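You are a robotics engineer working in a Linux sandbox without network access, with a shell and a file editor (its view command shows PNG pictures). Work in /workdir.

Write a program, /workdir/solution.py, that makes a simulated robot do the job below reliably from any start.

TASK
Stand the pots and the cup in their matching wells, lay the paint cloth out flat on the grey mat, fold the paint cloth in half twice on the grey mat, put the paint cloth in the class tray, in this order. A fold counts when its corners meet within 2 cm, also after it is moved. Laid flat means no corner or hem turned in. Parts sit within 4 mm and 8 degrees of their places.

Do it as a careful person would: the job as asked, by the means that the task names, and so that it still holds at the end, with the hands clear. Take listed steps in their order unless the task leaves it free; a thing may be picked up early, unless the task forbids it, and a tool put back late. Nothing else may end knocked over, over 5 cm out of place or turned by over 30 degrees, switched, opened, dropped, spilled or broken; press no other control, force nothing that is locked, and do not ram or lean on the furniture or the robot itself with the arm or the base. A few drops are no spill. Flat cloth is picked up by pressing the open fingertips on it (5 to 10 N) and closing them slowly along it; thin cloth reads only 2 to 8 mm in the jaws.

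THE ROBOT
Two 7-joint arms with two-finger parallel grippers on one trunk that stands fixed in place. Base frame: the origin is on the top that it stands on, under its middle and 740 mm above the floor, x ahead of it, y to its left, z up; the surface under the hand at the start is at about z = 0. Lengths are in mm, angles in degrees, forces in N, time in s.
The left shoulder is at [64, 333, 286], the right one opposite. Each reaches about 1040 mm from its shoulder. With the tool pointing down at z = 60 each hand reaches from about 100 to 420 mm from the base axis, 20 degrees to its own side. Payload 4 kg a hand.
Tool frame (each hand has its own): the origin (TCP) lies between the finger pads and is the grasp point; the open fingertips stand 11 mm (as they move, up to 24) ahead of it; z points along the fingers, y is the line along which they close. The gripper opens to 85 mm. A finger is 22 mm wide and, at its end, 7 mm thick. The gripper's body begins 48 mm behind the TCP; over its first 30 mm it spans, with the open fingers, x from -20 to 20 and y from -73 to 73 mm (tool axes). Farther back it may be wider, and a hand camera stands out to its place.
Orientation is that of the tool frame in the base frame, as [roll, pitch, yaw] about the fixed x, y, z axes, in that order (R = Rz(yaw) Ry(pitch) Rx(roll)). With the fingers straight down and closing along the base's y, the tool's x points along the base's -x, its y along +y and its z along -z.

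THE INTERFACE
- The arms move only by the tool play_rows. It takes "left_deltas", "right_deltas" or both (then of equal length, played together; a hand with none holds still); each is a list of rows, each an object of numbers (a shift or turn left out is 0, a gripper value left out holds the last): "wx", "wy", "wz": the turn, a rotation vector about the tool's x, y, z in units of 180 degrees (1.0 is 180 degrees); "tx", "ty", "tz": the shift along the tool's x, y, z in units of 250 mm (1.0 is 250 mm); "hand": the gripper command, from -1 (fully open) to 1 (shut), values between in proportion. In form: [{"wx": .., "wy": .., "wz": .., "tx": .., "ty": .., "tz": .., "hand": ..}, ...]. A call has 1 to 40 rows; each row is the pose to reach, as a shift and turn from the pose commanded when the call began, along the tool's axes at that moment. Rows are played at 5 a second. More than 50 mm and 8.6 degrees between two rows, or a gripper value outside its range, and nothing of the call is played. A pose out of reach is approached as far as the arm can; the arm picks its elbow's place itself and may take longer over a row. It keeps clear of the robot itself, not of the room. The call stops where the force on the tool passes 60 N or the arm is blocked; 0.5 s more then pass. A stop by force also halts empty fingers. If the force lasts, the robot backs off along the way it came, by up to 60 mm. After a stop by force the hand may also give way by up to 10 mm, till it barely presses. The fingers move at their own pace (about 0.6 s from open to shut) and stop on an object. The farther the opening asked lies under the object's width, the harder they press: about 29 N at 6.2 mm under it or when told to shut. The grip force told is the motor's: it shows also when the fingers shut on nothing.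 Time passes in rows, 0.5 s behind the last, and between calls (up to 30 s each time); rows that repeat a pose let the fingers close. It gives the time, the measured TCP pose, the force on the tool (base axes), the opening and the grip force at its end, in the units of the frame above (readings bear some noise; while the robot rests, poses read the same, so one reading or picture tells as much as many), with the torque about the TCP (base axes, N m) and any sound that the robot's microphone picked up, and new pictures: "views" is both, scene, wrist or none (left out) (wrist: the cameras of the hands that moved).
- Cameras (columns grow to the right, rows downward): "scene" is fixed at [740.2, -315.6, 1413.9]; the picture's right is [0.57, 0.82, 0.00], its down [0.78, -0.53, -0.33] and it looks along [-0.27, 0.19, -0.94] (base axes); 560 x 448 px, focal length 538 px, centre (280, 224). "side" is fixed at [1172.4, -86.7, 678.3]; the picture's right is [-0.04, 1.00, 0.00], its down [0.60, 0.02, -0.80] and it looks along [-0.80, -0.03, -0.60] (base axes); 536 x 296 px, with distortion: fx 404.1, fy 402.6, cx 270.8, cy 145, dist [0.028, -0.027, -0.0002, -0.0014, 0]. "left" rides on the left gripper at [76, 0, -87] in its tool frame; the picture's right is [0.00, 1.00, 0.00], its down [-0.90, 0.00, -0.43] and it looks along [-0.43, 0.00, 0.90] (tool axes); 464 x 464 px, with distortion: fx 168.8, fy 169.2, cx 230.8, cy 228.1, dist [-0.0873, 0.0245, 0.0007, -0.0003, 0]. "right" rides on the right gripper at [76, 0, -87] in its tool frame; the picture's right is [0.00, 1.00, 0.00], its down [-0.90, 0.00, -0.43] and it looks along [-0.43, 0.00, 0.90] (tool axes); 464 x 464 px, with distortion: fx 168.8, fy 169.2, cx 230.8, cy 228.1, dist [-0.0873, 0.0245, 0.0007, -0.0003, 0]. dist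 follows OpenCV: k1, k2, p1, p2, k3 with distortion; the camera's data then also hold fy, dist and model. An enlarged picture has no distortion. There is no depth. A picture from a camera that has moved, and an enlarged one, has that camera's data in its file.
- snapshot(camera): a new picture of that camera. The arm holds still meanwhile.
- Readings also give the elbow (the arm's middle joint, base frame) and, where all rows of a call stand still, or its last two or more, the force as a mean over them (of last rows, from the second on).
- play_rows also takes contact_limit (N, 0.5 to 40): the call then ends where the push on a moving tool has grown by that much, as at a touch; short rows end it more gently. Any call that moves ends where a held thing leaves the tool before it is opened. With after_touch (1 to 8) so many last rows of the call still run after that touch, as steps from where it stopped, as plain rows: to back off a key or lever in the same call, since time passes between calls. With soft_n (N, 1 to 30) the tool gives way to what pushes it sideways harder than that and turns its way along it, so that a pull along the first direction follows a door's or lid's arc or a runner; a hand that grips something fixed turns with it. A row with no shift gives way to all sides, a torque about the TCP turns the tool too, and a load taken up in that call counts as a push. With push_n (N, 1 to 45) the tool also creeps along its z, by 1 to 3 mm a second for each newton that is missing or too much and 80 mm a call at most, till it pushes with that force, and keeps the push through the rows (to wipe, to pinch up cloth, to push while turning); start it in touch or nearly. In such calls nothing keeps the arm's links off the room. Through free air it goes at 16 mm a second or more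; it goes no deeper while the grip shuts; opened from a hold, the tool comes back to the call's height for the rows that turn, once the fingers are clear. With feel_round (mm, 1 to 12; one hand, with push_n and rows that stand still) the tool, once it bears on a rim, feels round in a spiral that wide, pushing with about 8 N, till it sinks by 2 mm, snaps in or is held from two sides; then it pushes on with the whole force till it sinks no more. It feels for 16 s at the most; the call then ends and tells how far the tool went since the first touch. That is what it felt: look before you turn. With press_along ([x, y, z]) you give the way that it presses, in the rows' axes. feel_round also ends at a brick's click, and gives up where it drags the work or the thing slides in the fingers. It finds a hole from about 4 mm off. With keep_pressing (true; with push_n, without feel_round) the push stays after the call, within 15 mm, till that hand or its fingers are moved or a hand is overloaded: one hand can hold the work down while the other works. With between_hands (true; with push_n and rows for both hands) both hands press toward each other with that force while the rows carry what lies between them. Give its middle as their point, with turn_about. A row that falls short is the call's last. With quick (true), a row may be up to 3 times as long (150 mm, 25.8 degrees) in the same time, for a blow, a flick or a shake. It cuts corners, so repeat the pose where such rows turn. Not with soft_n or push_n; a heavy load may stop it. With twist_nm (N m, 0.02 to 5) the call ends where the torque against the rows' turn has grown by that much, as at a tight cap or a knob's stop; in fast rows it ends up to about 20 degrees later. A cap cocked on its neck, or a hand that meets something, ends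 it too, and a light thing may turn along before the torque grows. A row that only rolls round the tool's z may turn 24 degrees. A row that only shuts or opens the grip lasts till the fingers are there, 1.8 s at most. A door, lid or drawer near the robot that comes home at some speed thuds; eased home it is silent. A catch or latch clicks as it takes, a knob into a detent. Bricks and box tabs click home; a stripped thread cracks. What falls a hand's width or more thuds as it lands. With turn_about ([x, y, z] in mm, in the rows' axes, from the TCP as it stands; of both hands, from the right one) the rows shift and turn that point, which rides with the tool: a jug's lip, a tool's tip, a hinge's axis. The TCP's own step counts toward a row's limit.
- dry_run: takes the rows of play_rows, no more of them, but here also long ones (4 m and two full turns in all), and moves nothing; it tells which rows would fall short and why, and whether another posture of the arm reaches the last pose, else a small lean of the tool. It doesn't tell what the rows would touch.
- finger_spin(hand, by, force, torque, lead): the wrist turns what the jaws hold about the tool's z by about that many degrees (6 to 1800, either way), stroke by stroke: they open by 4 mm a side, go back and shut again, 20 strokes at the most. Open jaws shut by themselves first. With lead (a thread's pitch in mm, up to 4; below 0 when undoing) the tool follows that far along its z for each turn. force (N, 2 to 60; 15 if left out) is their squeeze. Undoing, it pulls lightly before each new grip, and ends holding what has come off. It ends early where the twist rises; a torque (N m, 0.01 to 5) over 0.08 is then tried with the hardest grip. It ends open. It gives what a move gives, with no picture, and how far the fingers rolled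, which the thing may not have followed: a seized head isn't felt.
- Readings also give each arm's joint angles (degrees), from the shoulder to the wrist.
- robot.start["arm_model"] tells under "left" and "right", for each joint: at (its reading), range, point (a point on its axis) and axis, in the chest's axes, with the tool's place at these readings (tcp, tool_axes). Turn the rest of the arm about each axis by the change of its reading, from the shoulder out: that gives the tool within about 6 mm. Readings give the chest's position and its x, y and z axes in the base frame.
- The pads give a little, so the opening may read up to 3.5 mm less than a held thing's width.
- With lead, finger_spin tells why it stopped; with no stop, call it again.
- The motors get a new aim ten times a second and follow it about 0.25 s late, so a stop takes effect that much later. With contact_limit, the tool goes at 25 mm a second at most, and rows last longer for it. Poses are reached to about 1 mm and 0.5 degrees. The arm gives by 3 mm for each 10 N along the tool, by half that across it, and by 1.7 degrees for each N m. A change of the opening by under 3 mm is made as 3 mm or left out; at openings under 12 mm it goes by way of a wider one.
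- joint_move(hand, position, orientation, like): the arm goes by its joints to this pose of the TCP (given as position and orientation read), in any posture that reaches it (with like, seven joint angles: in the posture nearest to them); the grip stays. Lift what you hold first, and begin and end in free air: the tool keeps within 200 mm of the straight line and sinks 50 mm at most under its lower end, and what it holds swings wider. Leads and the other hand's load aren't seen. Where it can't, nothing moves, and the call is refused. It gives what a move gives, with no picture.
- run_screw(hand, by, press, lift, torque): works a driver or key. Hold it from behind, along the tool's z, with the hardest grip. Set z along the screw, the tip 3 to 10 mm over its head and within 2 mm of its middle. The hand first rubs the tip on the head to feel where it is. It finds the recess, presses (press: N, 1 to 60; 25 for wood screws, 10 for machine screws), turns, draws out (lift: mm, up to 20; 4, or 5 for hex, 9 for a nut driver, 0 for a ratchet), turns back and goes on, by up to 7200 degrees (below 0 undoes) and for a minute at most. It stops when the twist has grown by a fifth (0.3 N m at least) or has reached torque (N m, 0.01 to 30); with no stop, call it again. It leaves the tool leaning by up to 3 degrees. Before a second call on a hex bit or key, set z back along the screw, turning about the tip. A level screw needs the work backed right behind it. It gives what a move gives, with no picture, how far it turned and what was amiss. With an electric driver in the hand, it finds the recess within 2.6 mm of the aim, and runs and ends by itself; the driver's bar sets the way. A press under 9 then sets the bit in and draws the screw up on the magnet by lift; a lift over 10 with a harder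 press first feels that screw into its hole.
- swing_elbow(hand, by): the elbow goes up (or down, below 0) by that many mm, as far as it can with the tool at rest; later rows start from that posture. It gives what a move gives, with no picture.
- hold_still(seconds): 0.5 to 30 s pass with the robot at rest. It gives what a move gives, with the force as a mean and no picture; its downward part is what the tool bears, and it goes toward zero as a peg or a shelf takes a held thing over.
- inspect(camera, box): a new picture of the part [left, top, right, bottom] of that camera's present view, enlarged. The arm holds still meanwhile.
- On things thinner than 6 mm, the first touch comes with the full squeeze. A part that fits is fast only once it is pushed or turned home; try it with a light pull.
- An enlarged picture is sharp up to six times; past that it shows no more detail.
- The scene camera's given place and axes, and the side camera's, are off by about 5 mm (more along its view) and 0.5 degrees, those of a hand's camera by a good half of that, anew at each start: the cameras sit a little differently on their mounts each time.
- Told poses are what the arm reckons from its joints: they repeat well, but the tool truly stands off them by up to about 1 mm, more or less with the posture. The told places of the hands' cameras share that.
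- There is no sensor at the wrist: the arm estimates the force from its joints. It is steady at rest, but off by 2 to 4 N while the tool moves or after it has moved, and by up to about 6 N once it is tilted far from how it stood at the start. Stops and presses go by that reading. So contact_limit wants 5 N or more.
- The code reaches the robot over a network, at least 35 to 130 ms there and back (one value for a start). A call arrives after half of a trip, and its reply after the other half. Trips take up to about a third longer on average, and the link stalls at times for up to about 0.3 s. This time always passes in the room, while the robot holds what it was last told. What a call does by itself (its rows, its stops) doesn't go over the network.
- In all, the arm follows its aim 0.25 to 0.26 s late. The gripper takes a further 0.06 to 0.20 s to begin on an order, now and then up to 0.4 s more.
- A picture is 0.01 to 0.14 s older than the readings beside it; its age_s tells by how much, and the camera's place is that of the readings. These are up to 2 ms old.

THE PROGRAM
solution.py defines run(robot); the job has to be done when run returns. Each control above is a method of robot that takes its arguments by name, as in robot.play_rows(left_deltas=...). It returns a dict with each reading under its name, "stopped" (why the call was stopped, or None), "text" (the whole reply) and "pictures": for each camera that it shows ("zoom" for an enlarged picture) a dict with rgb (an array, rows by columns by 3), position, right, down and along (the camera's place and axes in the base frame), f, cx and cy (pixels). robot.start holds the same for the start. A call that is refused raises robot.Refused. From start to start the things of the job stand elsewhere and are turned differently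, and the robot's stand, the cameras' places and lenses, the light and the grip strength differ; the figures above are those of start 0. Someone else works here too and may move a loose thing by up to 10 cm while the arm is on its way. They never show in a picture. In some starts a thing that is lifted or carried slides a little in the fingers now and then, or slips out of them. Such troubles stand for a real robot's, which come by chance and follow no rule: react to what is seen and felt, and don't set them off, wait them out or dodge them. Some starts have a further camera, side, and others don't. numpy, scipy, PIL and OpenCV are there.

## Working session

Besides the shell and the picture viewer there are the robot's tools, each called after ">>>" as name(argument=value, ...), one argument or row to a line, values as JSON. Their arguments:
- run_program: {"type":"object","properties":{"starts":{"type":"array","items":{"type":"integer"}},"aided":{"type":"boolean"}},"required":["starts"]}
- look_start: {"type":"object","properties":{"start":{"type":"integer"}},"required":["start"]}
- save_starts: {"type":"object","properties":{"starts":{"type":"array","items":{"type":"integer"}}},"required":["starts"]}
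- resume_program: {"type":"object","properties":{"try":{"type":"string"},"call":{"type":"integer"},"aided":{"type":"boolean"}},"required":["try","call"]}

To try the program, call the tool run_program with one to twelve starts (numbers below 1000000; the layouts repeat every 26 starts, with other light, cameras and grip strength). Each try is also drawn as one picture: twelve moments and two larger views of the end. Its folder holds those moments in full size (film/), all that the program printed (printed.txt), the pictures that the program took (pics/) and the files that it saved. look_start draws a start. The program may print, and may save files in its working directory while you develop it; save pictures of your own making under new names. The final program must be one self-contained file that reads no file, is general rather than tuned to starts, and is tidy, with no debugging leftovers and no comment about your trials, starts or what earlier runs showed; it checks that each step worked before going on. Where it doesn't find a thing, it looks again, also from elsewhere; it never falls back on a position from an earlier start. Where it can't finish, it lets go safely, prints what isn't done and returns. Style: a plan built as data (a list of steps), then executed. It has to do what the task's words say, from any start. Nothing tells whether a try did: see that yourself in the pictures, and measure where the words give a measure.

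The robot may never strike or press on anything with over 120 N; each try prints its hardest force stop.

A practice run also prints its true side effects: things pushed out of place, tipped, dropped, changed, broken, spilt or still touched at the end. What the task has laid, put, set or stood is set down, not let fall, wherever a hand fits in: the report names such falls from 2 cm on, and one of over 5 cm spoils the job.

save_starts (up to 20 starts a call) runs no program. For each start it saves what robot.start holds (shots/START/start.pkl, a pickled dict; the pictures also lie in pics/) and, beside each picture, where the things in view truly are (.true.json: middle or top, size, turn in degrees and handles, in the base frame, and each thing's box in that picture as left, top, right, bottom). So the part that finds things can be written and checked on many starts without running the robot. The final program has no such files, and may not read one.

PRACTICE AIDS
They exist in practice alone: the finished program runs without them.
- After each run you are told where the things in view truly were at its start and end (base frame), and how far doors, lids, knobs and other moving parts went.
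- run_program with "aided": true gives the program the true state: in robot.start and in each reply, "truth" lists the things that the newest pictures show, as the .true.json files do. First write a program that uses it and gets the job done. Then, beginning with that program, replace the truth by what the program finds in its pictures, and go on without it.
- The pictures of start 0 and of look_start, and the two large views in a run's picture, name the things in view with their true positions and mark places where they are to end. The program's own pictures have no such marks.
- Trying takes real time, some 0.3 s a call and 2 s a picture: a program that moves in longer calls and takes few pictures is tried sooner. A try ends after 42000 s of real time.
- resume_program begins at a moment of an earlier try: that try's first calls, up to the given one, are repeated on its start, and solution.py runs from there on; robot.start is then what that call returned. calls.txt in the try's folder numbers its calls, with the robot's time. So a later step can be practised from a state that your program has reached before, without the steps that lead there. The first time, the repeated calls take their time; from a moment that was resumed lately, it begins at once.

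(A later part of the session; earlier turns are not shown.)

```bash
cd /workdir && cat src/f_sight.py; cat src/x_exp.py; cat src/b_camera.py
```

```text
LONG, SHORT = 391.0, 272.0
STRIPES = (26.0, 41.5)


def spots(firsts, seconds):
    return np.array(list(itertools.product(firsts, seconds)), float)


def sides_of(quad):
    return np.linalg.norm(np.roll(quad, -1, axis=0) - quad, axis=1)


class Corner(collections.namedtuple("Corner", "xy course side score tip")):
    """A corner of the cloth. Its long hem runs along course; its short hem goes off to the left (side 1) or right."""

    def place(self, on_long, on_short):
        return self.xy + on_long * along(self.course) + on_short * along(self.course + 90 * self.side)

    @property
    def sure(self):
        return self.score - 0.3 * (1 - self.tip)


class ClothSight:
    """What one picture shows of the cloth, on a level raster."""

    STRIPE_RUN = np.arange(4, 80, 8)
    LOOKS_OF_CORNER = (("plain", spots((4, 11, 18), STRIPE_RUN[2:])),
                       ("red", spots(STRIPES, STRIPE_RUN)),
                       ("plain", spots((33.7, 50), STRIPE_RUN)),
                       ("bare", spots((-4, -9), np.arange(-4, 80, 8))),
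                       ("bare", spots(np.arange(-4, 54, 8), (-4, -9))))
    TIP = np.array([(6.0, 6.0), (5.0, 10.0), (10.0, 5.0)])

    def __init__(self, view, centre, radius, height, in_tray=False):
        self.grid = grid = Grid.around(centre, radius, 1.5)
        points = grid.points(height)
        self.seen = view.sample(view.clear, points) > 0.99
        r, g, b = np.log(view.sample(cv2.GaussianBlur(view.rgb, (0, 0), 0.5), points) + 6.0).transpose(2, 0, 1)
        tones = np.stack([r - g, b - g, g])
        inked = self.seen & (np.abs(tones[1] + 0.16) < 0.16)
        lines = ndimage.white_tophat(tones[0], 9) > 0.1
        from_bold, from_print = (ndimage.distance_transform_edt(~(inked & printed)) * grid.step
                                 for printed in (tones[0] > 0.52, (tones[0] > 0.52) | lines))
        beside = self.seen & (from_bold > 3) & (from_bold < 9) & (np.abs(tones[0]) < 0.14) & (tones[1] < -0.02)
        beige = np.median(tones[:, beside], axis=1) if beside.sum() > 60 else (0.02, -0.12, np.percentile(g, 97))
        red, blue, light = tones - np.reshape(beige, (3, 1, 1))
        hue = np.maximum.reduce([blue / 0.18, (blue + 0.057 * red) / -0.24, red / -0.15, red / 0.16 * (from_print > 5)])
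        dark = ramp(light + 1.08 * np.maximum(red, 0) * (from_print <= 5), 0.0, -0.45)
        bare = ramp(0.65 * hue + 0.35 * dark, 0.3, 0.7)
        if in_tray:
            bare = np.maximum(ramp(hue, 0.8, 1.2), ramp(red + 0.04 * np.minimum(light, 0), 0.035, 0.075) * (from_print > 2.5))
        self.picture = view.sample(view.rgb, points)  #D
        self.maps = {"cloth": (1 - bare) * self.seen, "bare": bare * self.seen}
        self.maps["red"] = self.maps["cloth"] * ramp(red, 0.15, 0.5)
        self.maps["plain"] = self.maps["cloth"] - self.maps["red"]

    def values(self, kind, xy):
        cells = np.moveaxis(self.grid.cell(xy), -1, 0)
        return ndimage.map_coordinates(self.maps[kind], cells, order=1)

    def patch(self):
        """The raster cells of the one patch of cloth that bears the most print."""
        solid = ndimage.binary_opening(self.maps["cloth"] > 0.5, iterations=3)
        solid = ndimage.binary_closing(solid, iterations=2)
        labels, count = ndimage.label(solid)
        weights = ndimage.sum(self.maps["red"] * ndimage.binary_dilation(self.maps["plain"] > 0.8, iterations=3) + 0.02,
                              labels, np.arange(1, count + 1))
        if count == 0 or weights.max() < 80:
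            return np.zeros_like(solid)
        return ndimage.binary_fill_holes(labels == 1 + np.argmax(weights))

    def places(self, inset=0):
        """The places on the patch that lie at least this far inside it."""
        return self.grid.place(np.argwhere(ndimage.distance_transform_edt(self.patch) * self.grid.step > inset))

    @property
    def centre(self):
        return self.places().mean(axis=0) if self.patch.any() else None

    @property
    def middle(self):
        """The place that lies deepest within the patch and near to its centre."""
        depth = ndimage.distance_transform_edt(self.patch) * self.grid.step
        return self.grid.peak(depth - 0.3 * np.hypot(self.grid.x - self.centre[0], self.grid.y - self.centre[1]))[0]

    @property
    def share(self):
        """The patch's area as a share of the whole cloth's."""
        return self.patch.sum() * self.grid.step ** 2 / (LONG * SHORT)

    @property
    def cut_off(self):
        """Whether the patch reaches to where the picture ends."""
        return bool((self.patch & ~ndimage.binary_erosion(self.seen, iterations=6)).any())

    def likeness(self, xy, course, side):
        """How well each part of a corner's pattern matches, for arrays of places and courses."""
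        turn = np.radians(course)[..., None, None]
        ahead = np.concatenate([np.cos(turn), np.sin(turn)], -1)
        aside = side * np.concatenate([-np.sin(turn), np.cos(turn)], -1)
        return np.array([self.values(kind, xy[..., None, :] + at[:, :1] * ahead + at[:, 1:] * aside).mean(axis=-1)
                         for kind, at in self.LOOKS_OF_CORNER + (("plain", self.TIP),)])

    def corner_near(self, xy, course, side):
        def misfit(trial):
            parts = self.likeness(trial[:2], trial[2], side)
            edges = self.values("cloth", [Corner(trial[:2], trial[2], side, 0, 0).place(*at) for at in hems])
            return -parts[:5].sum() - 0.3 * parts[5] + 0.5 * np.abs(edges - 0.5).mean()

        hems = np.vstack([spots([0], range(24, 70, 9)), spots(range(24, 58, 6), [0])])
        first = np.array([*xy, course])
        best = optimize.minimize(misfit, first, method="Nelder-Mead", options={
            "initial_simplex": first + np.vstack([np.zeros(3), 3 * np.eye(3)]), "xatol": 0.2, "fatol": 0.003}).x
        parts = self.likeness(best[:2], best[2], side)
        return Corner(best[:2], wrap(best[2]), side, float(parts[:5].prod() ** 0.5), float(parts[5]))

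    def corners(self):
        """The corners that lie open with nothing around them, the clearest first."""
        share = self.grid.ring_mean(self.patch.astype(np.float32), 30)
        outside = ndimage.distance_transform_edt(~self.patch) * self.grid.step
        places = self.grid.place(2 * np.argwhere(((share > 0.1) & (share < 0.36) & (outside < 16))[::2, ::2]))
        courses = np.arange(0.0, 360.0, 6.0)
        found = []
        for side in (1, -1):
            scores = self.likeness(places[:, None], courses[None], side)[:5].prod(axis=0)
            while scores.size and scores.max() > 0.15:
                place, course = np.unravel_index(np.argmax(scores), scores.shape)
                found.append(self.corner_near(places[place], courses[course], side))
                scores[np.linalg.norm(places - places[place], axis=1) < 35] = 0
        found = [corner for corner in found if corner.sure > 0.55]
        found += [corner for corner in self.frame if all(norm(corner.xy - seen.xy) > 20 for seen in found)
                  and self.values("cloth", [corner.place(8, 45), corner.place(45, 8)]).min() > 0.5]
        return sorted(found, key=lambda corner: -corner.sure)

    def frame(self):
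        """If the cloth lies flat but for its corners: where these belong, in turn and beginning with a long hem."""
        if self.share < 0.9:
            return []
        quad = self.outline()
        quad = np.roll(quad, np.argmax(sides_of(quad)) % 2, axis=0)
        if np.abs(sides_of(quad) - [LONG, SHORT] * 2).max() > 10:
            return []
        courses = [heading(quad[k ^ 1] - quad[k]) for k in range(4)]
        return [Corner(xy, course, np.sign(wrap(heading(quad.mean(axis=0) - xy) - course)), 0.9, 0.0)
                for xy, course in zip(quad, courses)]

    def tips(self):
        """The points at which the patch sticks out, as corners of no known side. Stripes speak for a true corner."""
        places, tips = self.places(), []
        for turn in range(0, 360, 20) if len(places) else ():
            xy = places[np.argmax(places @ along(turn))]
            near = places[np.linalg.norm(places - xy, axis=1) < 70]
            pointed = 1 - len(near) * self.grid.step ** 2 / (math.pi * 70 ** 2 / 2)
            score = 0.6 * min(pointed, 0.5) + min(self.values("red", near).mean(), 0.15)
            tips.append(Corner(xy, heading(near.mean(axis=0) - xy), 0, score, 1.0))
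        tips.sort(key=lambda tip: -tip.score)
        return [tip for k, tip in enumerate(tips) if all(norm(tip.xy - better.xy) > 40 for better in tips[:k])]

    def hems(self):
        """Pairs of open corners with a whole hem between them, and that hem's length."""
        for first, second in itertools.combinations(self.corners, 2):
            line = second.xy - first.xy
            for length, turn in ((LONG, 0), (SHORT, 90)):
                askew = max(abs(wrap(first.course + turn * first.side - heading(line))),
                            abs(wrap(second.course + turn * second.side - heading(-line))))
                if first.side != second.side and -45 < norm(line) - length < 12 and askew < 25:
                    yield first, second, length

    def lies_flat(self):
        """Whether the whole cloth shows, with no corner or hem turned in."""
        whole = [corner for corner in self.corners if corner.score > 0.6 and corner.tip > 0.85]
        if not self.frame or not all(any(norm(place.xy - c.xy) < 8 for c in whole) for place in self.frame):
            return False
        quad = np.array([corner.place(8, 8) for corner in self.frame])
        cover = [self.values("cloth", np.linspace(a, b, 60)) for a, b in zip(quad, np.roll(quad, -1, axis=0))]
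        return ndimage.uniform_filter1d(np.concatenate(cover), 6).min() > 0.5

    def outline(self):
        """The corners, in turn, of the four straight lines that fit the patch's rim."""
        rims, _ = cv2.findContours(self.patch.astype(np.uint8), cv2.RETR_EXTERNAL, cv2.CHAIN_APPROX_NONE)
        rim = self.grid.place(max(rims, key=len)[:, 0, ::-1]).astype(np.float32)
        quad = cv2.boxPoints(cv2.minAreaRect(rim)).astype(float)
        for reach in (25, 8):
            lines = []
            for a, b in zip(quad, np.roll(quad, -1, axis=0)):
                way = unit(b - a)
                on, off = (rim - a) @ way, (rim - a) @ (-way[1], way[0])
                near = rim[(np.abs(off) < reach) & (on > 12) & (on < norm(b - a) - 12)]
                fit = cv2.fitLine(near, cv2.DIST_HUBER, 0, 0.01, 0.01).ravel() if len(near) > 20 else (*way, *a)
                lines.append(cross((fit[2], fit[3], 1), (fit[2] + fit[0], fit[3] + fit[1], 1)))
            meets = np.array([cross(lines[k - 1], lines[k]) for k in range(4)], float)
            quad = meets[:, :2] / meets[:, 2:]
        return quad + [unit(xy - quad.mean(axis=0)) for xy in quad]


Mat = collections.namedtuple("Mat", "centre far edge")
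MAT_SIZE = np.array([500.0, 540.0])


def find_mat(view):
    """The grey mat's middle, the x of its far side and that of the table's edge beyond it (or None)."""
    grid = Grid((0, -500), (950, 700), 3.0)
    seen = view.sample(view.clear, grid.points())
    red, blue, light = (view.sample(tone, grid.points()) for tone in view.tones)
    grey = ramp(blue, -0.08, -0.02) * ramp(np.abs(red + 0.04), 0.16, 0.10) * ramp(np.abs(light + 0.1), 0.6, 0.4)
    wood = ramp(red, 0.10, 0.16) * ramp(blue, -0.15, -0.25)
    size = (MAT_SIZE / grid.step).round().astype(int)
    score = cv2.blur(((grey - wood) * seen).astype(np.float32), tuple(size[::-1]), borderType=cv2.BORDER_CONSTANT)
    centre, share = grid.peak(score)
    if share < 0.3:
        return None
    far = centre[0] + MAT_SIZE[0] / 2
    beside = (np.abs(grid.y - centre[1]) < 220) & (seen > 0.99)
    profile = (blue * beside).sum(axis=1) / np.maximum(beside.sum(axis=1), 1)
    rise = np.convolve(profile, [0.25] * 4 + [0] + [-0.25] * 4, "same")
    rise *= (np.abs(grid.x[:, 0] - far - 95) < 80) & (ndimage.minimum_filter1d(beside.sum(axis=1), 11) > 40)
    return Mat(centre, far, grid.x[np.argmax(rise), 0] if rise.max() > 0.06 else None)
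import os, re
SETUP = {7: ([495.12, -363.32], [2.68, -0.5, -1.94, 0.13, -0.13, -0.09], (408., 121.)), 6: ([496.75, -312.22], [0.08, -3.25, -1.7, -0.22, -0.14, 0.03], (411., 172.)), 13: ([495.66, -313.28], [-0.88, 2.07, 3.25, -0.07, 0.74, 0.47], (411., 166.))}
def setup(robot, cap=2400):
    global T0; T0 = time.time()
    g = Rig(robot); S = int(re.search(r'start(\d+)', os.getcwd())[1]); V.update(cap=cap)
    tray, mount, mat = SETUP[S]
    g.mount['right'] = np.array(mount)
    P = PotWork.__new__(PotWork); P.rig = g; P.tray = Tray(tray, 0, []); W = ClothWork(g, P)
    W.mat = Mat(np.array(mat), mat[0] + 250, mat[0] + 290); W.hands.tray = P.tray
    P.check_tray = lambda *a: None; P.lies = {}; P.stood = set()
    return g, W, W.hands
def pics(g, *a):
    try: pics_(g, *a)
    except Exception as e: log('pics failed', repr(e))
    overtime()
def pics_(g, tag, target, r=110, cams=('scene', 'side')):
    g.np = getattr(g, 'np', 0) + 1; t = None
    for cam in cams:
        if cam in HANDS: v = g.as_view(cam, g.call('snapshot', camera=cam)['pictures'][cam])
        else:
            g.fixed = getattr(g, 'fixed', {})
            if cam not in g.fixed:
                try: g.fixed[cam] = View(g.robot.snapshot(camera=cam)['pictures'][cam])
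                except Exception: g.fixed[cam] = None
            v = g.fixed[cam]
            if v is None: continue
        px = v.pixels([target + r * np.array(d) for d in np.vstack([np.eye(3), -np.eye(3)])])
        c = v.pixels([target])[0]; h = min(max((px.max(0) - px.min(0)).max() / 2, 30), 140)
        box = np.clip([c - h, c + h], 0, v.rgb.shape[1::-1]).round().astype(int).ravel().tolist()
        try: z = g.call('inspect', camera=cam, box=box)
        except g.robot.Refused as e: log('inspect refused', e); continue
        cv2.imwrite('x%02d_%s_%s.png' % (g.np, tag, cam), np.asarray(z['pictures']['zoom']['rgb'])[..., ::-1])
        t = short_truth(g, z)
    log('PIC', g.np, tag, g.now['t'], t, {h: (tip_of(g.pose(h)).round().astype(int).tolist(), round(g.pose(h).yaw), g.gap(h)) for h in HANDS})
def trial(): return int(re.search(r'(\d+)_start', os.getcwd())[1]) if re.search(r'(\d+)_start', os.getcwd()) else 0
def corners(g):
    short_truth(g, g.call('snapshot', camera='scene')); return g.C.copy()
def spread_of(C): return round(max(norm(p - q) for p in C for q in C))
def arm_balls(hand, pose, gap=50):
    j = posture(hand, pose)[0]; wrist = pose.p - WRIST_TO_TCP * pose.axes[:, 2]
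    out = unit(at(wrist - SHOULDER[hand], 0)); s = math.radians(j[1])
    elbow = SHOULDER[hand] + UPPER_ARM * (math.sin(s) * out + math.cos(s) * UP)
    b = hand_balls(gap); B = [np.hstack([pose.p + b[:, :3] @ pose.axes.T, b[:, 3:]])]
    for a, c in ((SHOULDER[hand], elbow), (elbow, wrist)): B.append(np.hstack([np.linspace(a, c, 10), np.full((10, 1), 52)]))
    return np.vstack(B)
def arms_room(l, r):
    a, b = arm_balls('left', l), arm_balls('right', r)
    return round(float((np.linalg.norm(a[:, None, :3] - b[None, :, :3], axis=2) - a[:, 3:] - b[:, 3]).min()))

WOOD = np.array([166.0, 136.0, 97.0])


def ramp(value, zero, one):
    return np.clip((value - zero) / (one - zero), 0.0, 1.0)


class View:
    """One picture with its camera."""

    def __init__(self, picture, gap=None):
        self.rgb = np.asarray(picture["rgb"]).astype(np.float32)
        self.position = np.array(picture["position"], float)
        self.axes = np.array([picture["right"], picture["down"], picture["along"]], float)
        self.focal = np.array([picture["f"], picture.get("fy") or picture["f"]], float)
        self.centre = np.array([picture["cx"], picture["cy"]], float)
        self.dist = np.array(picture["dist"] if picture.get("dist") is not None else np.zeros(5), float)
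        self.clear = np.ones(self.rgb.shape[:2], np.float32)
        if gap is not None:
            self.clear[self.fingers(gap)] = 0

    def fingers(self, gap):
        """The part of a hand camera's picture that its own gripper covers at this opening."""
        rows, columns = np.indices(self.rgb.shape[:2])
        across = np.abs(columns - self.centre[0]) / self.focal[0]
        pad = gap / 252.0
        edge = np.interp(across, (pad - 0.03, pad - 0.02, pad + 0.11, pad + 0.25, pad + 0.5, 1.4),
                         (0.6, 0.08, 0.08, 0.31, 0.35, 0.85))
        return (rows - self.centre[1]) / self.focal[1] > edge

    def remounted(self, error):
        """This view with the camera shifted (mm) and turned (degrees) along its own axes."""
        view = copy.copy(self)
        view.position = self.position + error[:3] @ self.axes
        view.axes = Rotation.from_rotvec(error[3:], degrees=True).as_matrix().T @ self.axes
        return view

    def pixels(self, points):
        """Where points of the base frame show; far outside for points behind the camera."""
        local = (np.asarray(points, float) - self.position) @ self.axes.T
        depth = np.maximum(local[..., 2], 1e-3)
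        x, y = local[..., 0] / depth, local[..., 1] / depth
        r2 = np.minimum(x * x + y * y, 9.0)
        k1, k2, p1, p2, k3 = self.dist
        radial = 1 + r2 * (k1 + r2 * (k2 + r2 * k3))
        bent = np.stack([x * radial + 2 * p1 * x * y + p2 * (r2 + 2 * x * x),
                         y * radial + p1 * (r2 + 2 * y * y) + 2 * p2 * x * y], -1)
        return np.clip(bent * self.focal + self.centre - 0.5, -5000, 5000)

    def sample(self, image, points):
        """The image's values at a two-dimensional array of points, 0 where they don't show."""
        pixels = self.pixels(points).astype(np.float32)
        return cv2.remap(image, pixels[..., 0], pixels[..., 1], cv2.INTER_LINEAR, borderValue=0)

    def shade(self):
        return np.log(self.rgb + 20.0)

    def tones(self):
        """Logarithms of red and of blue over green, and of the brightness, balanced on the wood."""
        rgb = cv2.GaussianBlur(self.rgb, (0, 0), 0.6) + 6.0
        table = Grid((0, -500), (620, 300), 8.0).points()
        seen = self.sample(rgb, table)[self.sample(self.clear, table) > 0.99]
        red, blue = seen[:, 0] / seen[:, 1], seen[:, 2] / seen[:, 1]
        wood = seen[(red > 1.08) & (red < 1.45) & (blue > 0.55) & (blue < 0.83)]
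        if len(wood) > 100:
            rgb = rgb * ((WOOD + 6.0) / np.median(wood, axis=0)).astype(np.float32)
        r, g, b = np.log(rgb).transpose(2, 0, 1)
        return r - g, b - g, g - np.float32(math.log(WOOD[1] + 6.0))

    def paints(self):
        """For each paint, how much each pixel looks like it."""
        red, blue, light = self.tones
        level = np.clip(128 + 80 * light * self.clear, 0, 255).astype(np.uint8)
        light = light - np.clip((cv2.medianBlur(level, 121) - np.float32(128)) / 80, -0.6, 0.3)
        plain = ramp(np.abs(red), 0.17, 0.10) * ramp(blue, -0.24, -0.15) * ramp(blue, 0.30, 0.20)
        dull = ramp(red, -0.17, -0.10) * ramp(red, 0.40, 0.30) * ramp(blue, -0.48, -0.38) * ramp(blue, 0.30, 0.20)
        return {"white": plain * ramp(blue, -0.13, -0.07) * ramp(light, 0.12, 0.32),
                "black": np.maximum(plain * ramp(light, -0.15, -0.30), dull * ramp(light, -0.55, -0.80)),
                "yellow": ramp(red, 0.26, 0.16) * ramp(red, -0.20, -0.12) * ramp(blue + red, -0.30, -0.44),
                "red": ramp(red, 0.48, 0.70),
                "blue": ramp(blue, 0.22, 0.42),
                "green": ramp(red, -0.12, -0.25) * ramp(blue, -0.02, -0.12),
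                "teal": ramp(red, -0.35, -0.55) * ramp(blue, -0.15, -0.08) * ramp(blue, 0.35, 0.25),
                "beige": (ramp(red, 0.15, 0.10) * ramp(red, -0.06, -0.02) * ramp(blue, -0.06, -0.10)
                          * ramp(blue, -0.45, -0.38))}


class Grid:
    """A level raster in the base frame: rows run along x, columns along y."""

    def __init__(self, low, high, step):
        self.low, self.step = np.array(low, float), step
        self.x, self.y = np.meshgrid(np.arange(low[0], high[0], step), np.arange(low[1], high[1], step), indexing="ij")

    @classmethod
    def around(cls, centre, radius, step):
        return cls(np.asarray(centre)[:2] - radius, np.asarray(centre)[:2] + radius, step)

    def points(self, z=0.0):
        return np.stack([self.x, self.y, np.full(self.x.shape, float(z))], -1)

    def place(self, cells):
        return self.low + np.asarray(cells, float) * self.step

    def cell(self, xy):
        return (np.asarray(xy, float)[..., :2] - self.low) / self.step

    def peak(self, score):
        cell = np.unravel_index(np.argmax(score), score.shape)
        return self.place(cell), float(score[cell])

    def ring_mean(self, image, outer, inner=-1.0):
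        reach = int(outer / self.step)
        distance = np.hypot(*np.mgrid[-reach:reach + 1, -reach:reach + 1]) * self.step
        kernel = ((distance <= outer) & (distance > inner)).astype(np.float32)
        return cv2.filter2D(image, -1, kernel / kernel.sum(), borderType=cv2.BORDER_CONSTANT)
```

```bash
cd /workdir && cat src/a_motion.py
```

```text
import collections
import copy
import functools
import itertools
import math

import cv2
import numpy as np
from scipy import ndimage, optimize
from scipy.spatial.transform import Rotation

HANDS = ("left", "right")
SHOULDER = {"left": np.array([60.0, 330.0, 286.0]), "right": np.array([60.0, -330.0, 286.0])}
UPPER_ARM, FOREARM, WRIST_TO_TCP = 421.0, 314.0, 309.5
FINGERS_DOWN = np.diag([-1.0, 1.0, -1.0])
FULL_GAP = 85.0
ROWS_PER_S = 5


def norm(v):
    return float(np.linalg.norm(v))


def unit(v):
    v = np.asarray(v, float)
    return v / max(norm(v), 1e-9)


def heading(v):
    return math.degrees(math.atan2(v[1], v[0]))


def along(degrees):
    return np.array([math.cos(math.radians(degrees)), math.sin(math.radians(degrees))])


def cross(a, b):
    return np.array([a[1] * b[2] - a[2] * b[1], a[2] * b[0] - a[0] * b[2], a[0] * b[1] - a[1] * b[0]])


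def wrap(degrees):
    return (degrees + 180.0) % 360.0 - 180.0


def at(xy, z):
    return np.array([xy[0], xy[1], z], float)


def tip_ahead(gap):
    """How far the fingertips stand ahead of the TCP at this opening."""
    return 24.3 - 57.2 * (1 - math.sqrt(1 - (gap / 114.3 - 0.09) ** 2))


class Pose:
    """A tool pose: the fingers point down, turned by yaw, then leant over.

    At yaw 0 the jaws close along y and the camera is on the -x side. Yaw is not wrapped, so
    that it also tells how the wrist is wound. lean is a level vector in degrees that points
    to where the wrist leans."""

    def __init__(self, p, yaw, lean=(0.0, 0.0)):
        self.p, self.yaw, self.lean = np.array(p, float), float(yaw), np.array(lean, float)

    def axes(self):
        tilt = cv2.Rodrigues(np.radians([-self.lean[1], self.lean[0], 0.0]))[0]
        return tilt @ cv2.Rodrigues(np.radians([0.0, 0.0, self.yaw]))[0] @ FINGERS_DOWN

    def but(self, p=None, z=None, yaw=None, lean=None):
        p = self.p if p is None else p
        return Pose(p if z is None else at(p, z), self.yaw if yaw is None else yaw,
                    self.lean if lean is None else lean)

    def shifted(self, by):
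        return self.but(p=self.p + by)

    def toward(self, other, share):
        return Pose(self.p + (other.p - self.p) * share, self.yaw + (other.yaw - self.yaw) * share,
                    self.lean + (other.lean - self.lean) * share)


def azimuth(hand, pose):
    return heading(pose.p - WRIST_TO_TCP * pose.axes[:, 2] - SHOULDER[hand])


def wound(hand, pose):
    """The same pose, with the winding of the yaw that the wrist's range allows."""
    base = azimuth(hand, pose)
    return pose.but(yaw=base + (pose.yaw - base) % 360.0)


def posture(hand, pose):
    """Joint angles with the elbow up, and the degrees to spare at the tightest joint."""
    axes = pose.axes
    tool = axes[:, 2]
    reach = pose.p - WRIST_TO_TCP * tool - SHOULDER[hand]
    span = norm(reach)
    cosine = (span ** 2 - UPPER_ARM ** 2 - FOREARM ** 2) / (2 * UPPER_ARM * FOREARM)
    if abs(cosine) >= 1:
        return None, -abs(span - 490.0) / 5
    elbow = math.acos(cosine)
    shoulder = math.acos(reach[2] / span) - math.atan2(FOREARM * math.sin(elbow), UPPER_ARM + FOREARM * cosine)
    out = unit(at(reach, 0))
    side = cross([0, 0, 1], out)
    fore = out * math.sin(shoulder + elbow) + at((0, 0), math.cos(shoulder + elbow))
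    hinge = unit(cross(fore, tool))
    twist = math.degrees(math.atan2(cross(side, hinge) @ fore, side @ hinge))
    bend = math.degrees(math.acos(np.clip(fore @ tool, -1, 1)))
    roll = math.degrees(math.atan2(cross(hinge, -axes[:, 1]) @ tool, -hinge @ axes[:, 1]))
    expected = heading(out) + 180.0 - pose.yaw
    roll = expected + wrap(roll - expected)
    sign = 1 if hand == "left" else -1
    joints = [-sign * heading(out), math.degrees(shoulder), 0.0, math.degrees(elbow), sign * twist, bend, sign * roll]
    spare = min(145 - joints[3], joints[3] - 12, 117 - bend, bend, 175 - abs(roll), 175 - abs(twist))
    return joints, spare


def swing(hand, start, end):
    """Poses from start to end that take the wrist round the arm's base, with the lean turning along."""
    def polar(pose):
        wrist = (pose.p - WRIST_TO_TCP * pose.axes[:, 2] - SHOULDER[hand])[:2]
        lean = [pose.lean @ along(pose.yaw), pose.lean @ along(pose.yaw + 90)]
        return np.array([norm(wrist), heading(wrist), pose.p[2], pose.yaw, *lean])

    a, b = polar(start), polar(end)
    count = 1 + int(max(abs(b[1] - a[1]) / 15, abs(b[3] - a[3]) / 40))
    poses = []
    for k in range(1, count + 1):
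        radius, bearing, z, yaw, ahead, aside = a + (b - a) * k / count
        pose = Pose((0, 0, 0), yaw, ahead * along(yaw) + aside * along(yaw + 90))
        wrist = SHOULDER[hand][:2] + radius * along(bearing)
        poses.append(pose.but(p=wrist + WRIST_TO_TCP * pose.axes[:2, 2], z=z))
    return poses


class Trouble(Exception):
    """A step that can't be done."""


class Rig:
    """Moves the two arms through poses in the base frame."""

    def __init__(self, robot):
        self.robot = robot
        self.now = robot.start
        self.aim = {}
        self.mount = {hand: np.zeros(6) for hand in HANDS}

    def call(self, name, **arguments):
        reply = getattr(self.robot, name)(**arguments)
        if "left_position" in reply:
            self.now = reply
        return reply

    def pose(self, hand):
        axes = Rotation.from_euler("xyz", self.now[hand + "_orientation"], degrees=True).as_matrix()
        up = -axes[:, 2]
        pose = Pose(self.now[hand + "_position"], 0.0, unit(up[:2]) * math.degrees(math.acos(min(up[2], 1.0))))
        yaw = heading((pose.axes @ FINGERS_DOWN).T @ -axes[:, 0])
        roll = self.now[hand + "_joint angles"][6] * (1 if hand == "left" else -1)
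        expected = azimuth(hand, pose.but(yaw=yaw)) + 180.0 - roll
        return pose.but(yaw=expected + wrap(yaw - expected))

    def gap(self, hand):
        return self.now[hand + "_finger_gap"]

    def origin(self, hand):
        """The commanded pose: the reading, unless the hand was left pressing on something."""
        return self.aim.get(hand) or self.pose(hand)

    def rows(self, hand, track):
        start = self.origin(hand)
        back = start.axes.T
        rows = []
        for pose, gap in track:
            shift = back @ (pose.p - start.p) / 250.0
            turn = Rotation.from_matrix(back @ pose.axes).as_rotvec() / math.pi
            row = dict(zip(("tx", "ty", "tz", "wx", "wy", "wz"), map(float, [*shift, *turn])))
            if gap is not None:
                row["hand"] = float(np.clip(1 - 2 * gap / FULL_GAP, -1, 1))
            rows.append(row)
        return rows

    def play(self, tracks, pressing=False, **options):
        """Plays a (pose, gap) for each row; returns why it was stopped, or None."""
        for first in range(0, len(next(iter(tracks.values()))), 40):
            parts = {hand: track[first:first + 40] for hand, track in tracks.items()}
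            reply = self.call("play_rows", **{h + "_deltas": self.rows(h, t) for h, t in parts.items()}, **options)
            for hand, part in parts.items():
                self.aim[hand] = part[-1][0] if pressing and not reply["stopped"] else None
            trace(self, tracks)  #D
            if reply["stopped"]:
                return reply["stopped"]
        return None

    def tracks(self, ways, speed, gap=None, turn_rate=40.0):
        """Rows through each hand's list of poses, with the hands in step."""
        here = {hand: self.origin(hand) for hand in ways}
        tracks = {hand: [] for hand in ways}
        for stage in zip(*ways.values()):
            goal = dict(zip(ways, stage))
            seconds = max(max(norm(goal[h].p - here[h].p) / speed,
                              math.hypot(goal[h].yaw - here[h].yaw, norm(goal[h].lean - here[h].lean)) / turn_rate)
                          for h in ways)
            count = max(1, math.ceil(seconds * ROWS_PER_S))
            for hand in ways:
                tracks[hand] += [(here[hand].toward(goal[hand], (k + 1) / count), gap) for k in range(count)]
            here = goal
        return tracks

    def move(self, ways, speed=220.0, gap=None, rest=0, **options):
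        ways = {hand: way if isinstance(way, list) else [way] for hand, way in ways.items()}
        tracks = self.tracks(ways, speed, gap)
        return self.play({hand: track + track[-1:] * rest for hand, track in tracks.items()}, **options)

    def jump(self, hand, pose, like=None):
        """Goes by the joints to a pose, with the elbow up."""
        self.call("joint_move", hand=hand, position=[float(v) for v in pose.p],
                  orientation=[float(v) for v in Rotation.from_matrix(pose.axes).as_euler("xyz", degrees=True)],
                  like=[float(v) for v in (like or posture(hand, pose)[0])])
        self.aim[hand] = None

    def reset_elbow(self, hand, pose, limit=22):
        """If the elbow has wandered to the side, goes to a pose in free air with it up again."""
        if abs(self.now[hand + "_joint angles"][2]) < limit:
            return False
        here = self.pose(hand)
        self.move({hand: here.but(z=max(here.p[2], 220))})
        try:
            self.jump(hand, pose)
        except self.robot.Refused as why:
            log("   jump refused", why)  #D
            return False
        trace(self, [hand], "elbow")  #D
        return True

    def reachable(self, ways):
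        """Whether the robot itself finds every pose of these ways in reach and clear of its body."""
        rows = {hand + "_deltas": self.rows(hand, [(pose, None) for pose in way]) for hand, way in ways.items()}
        try:
            text = self.call("dry_run", **rows)["text"]
            log("   dry:", text[:150])  #D
            return "fall short" not in text
        except self.robot.Refused as why:
            log("   dry refused", why)  #D
            return False

    def view(self, camera):
        """The camera's picture from the last call, or else a new one."""
        picture = (self.now.get("pictures") or {}).get(camera)
        return self.as_view(camera, picture or self.call("snapshot", camera=camera)["pictures"][camera])

    def as_view(self, camera, picture):
        return View(picture, self.gap(camera)).remounted(self.mount[camera]) if camera in HANDS else View(picture)

    def zoom(self, camera, centre, radius):
        """An enlarged picture of a circle on the table."""
        view = self.view(camera)
        pixels = view.pixels([at(centre + radius * along(turn), 0) for turn in range(0, 360, 30)])
        size = view.rgb.shape[1::-1]
        box = np.clip([pixels.min(axis=0), pixels.max(axis=0)], 0, size).round().astype(int).ravel().tolist()
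        return self.as_view(camera, self.call("inspect", camera=camera, box=box)["pictures"]["zoom"])
```

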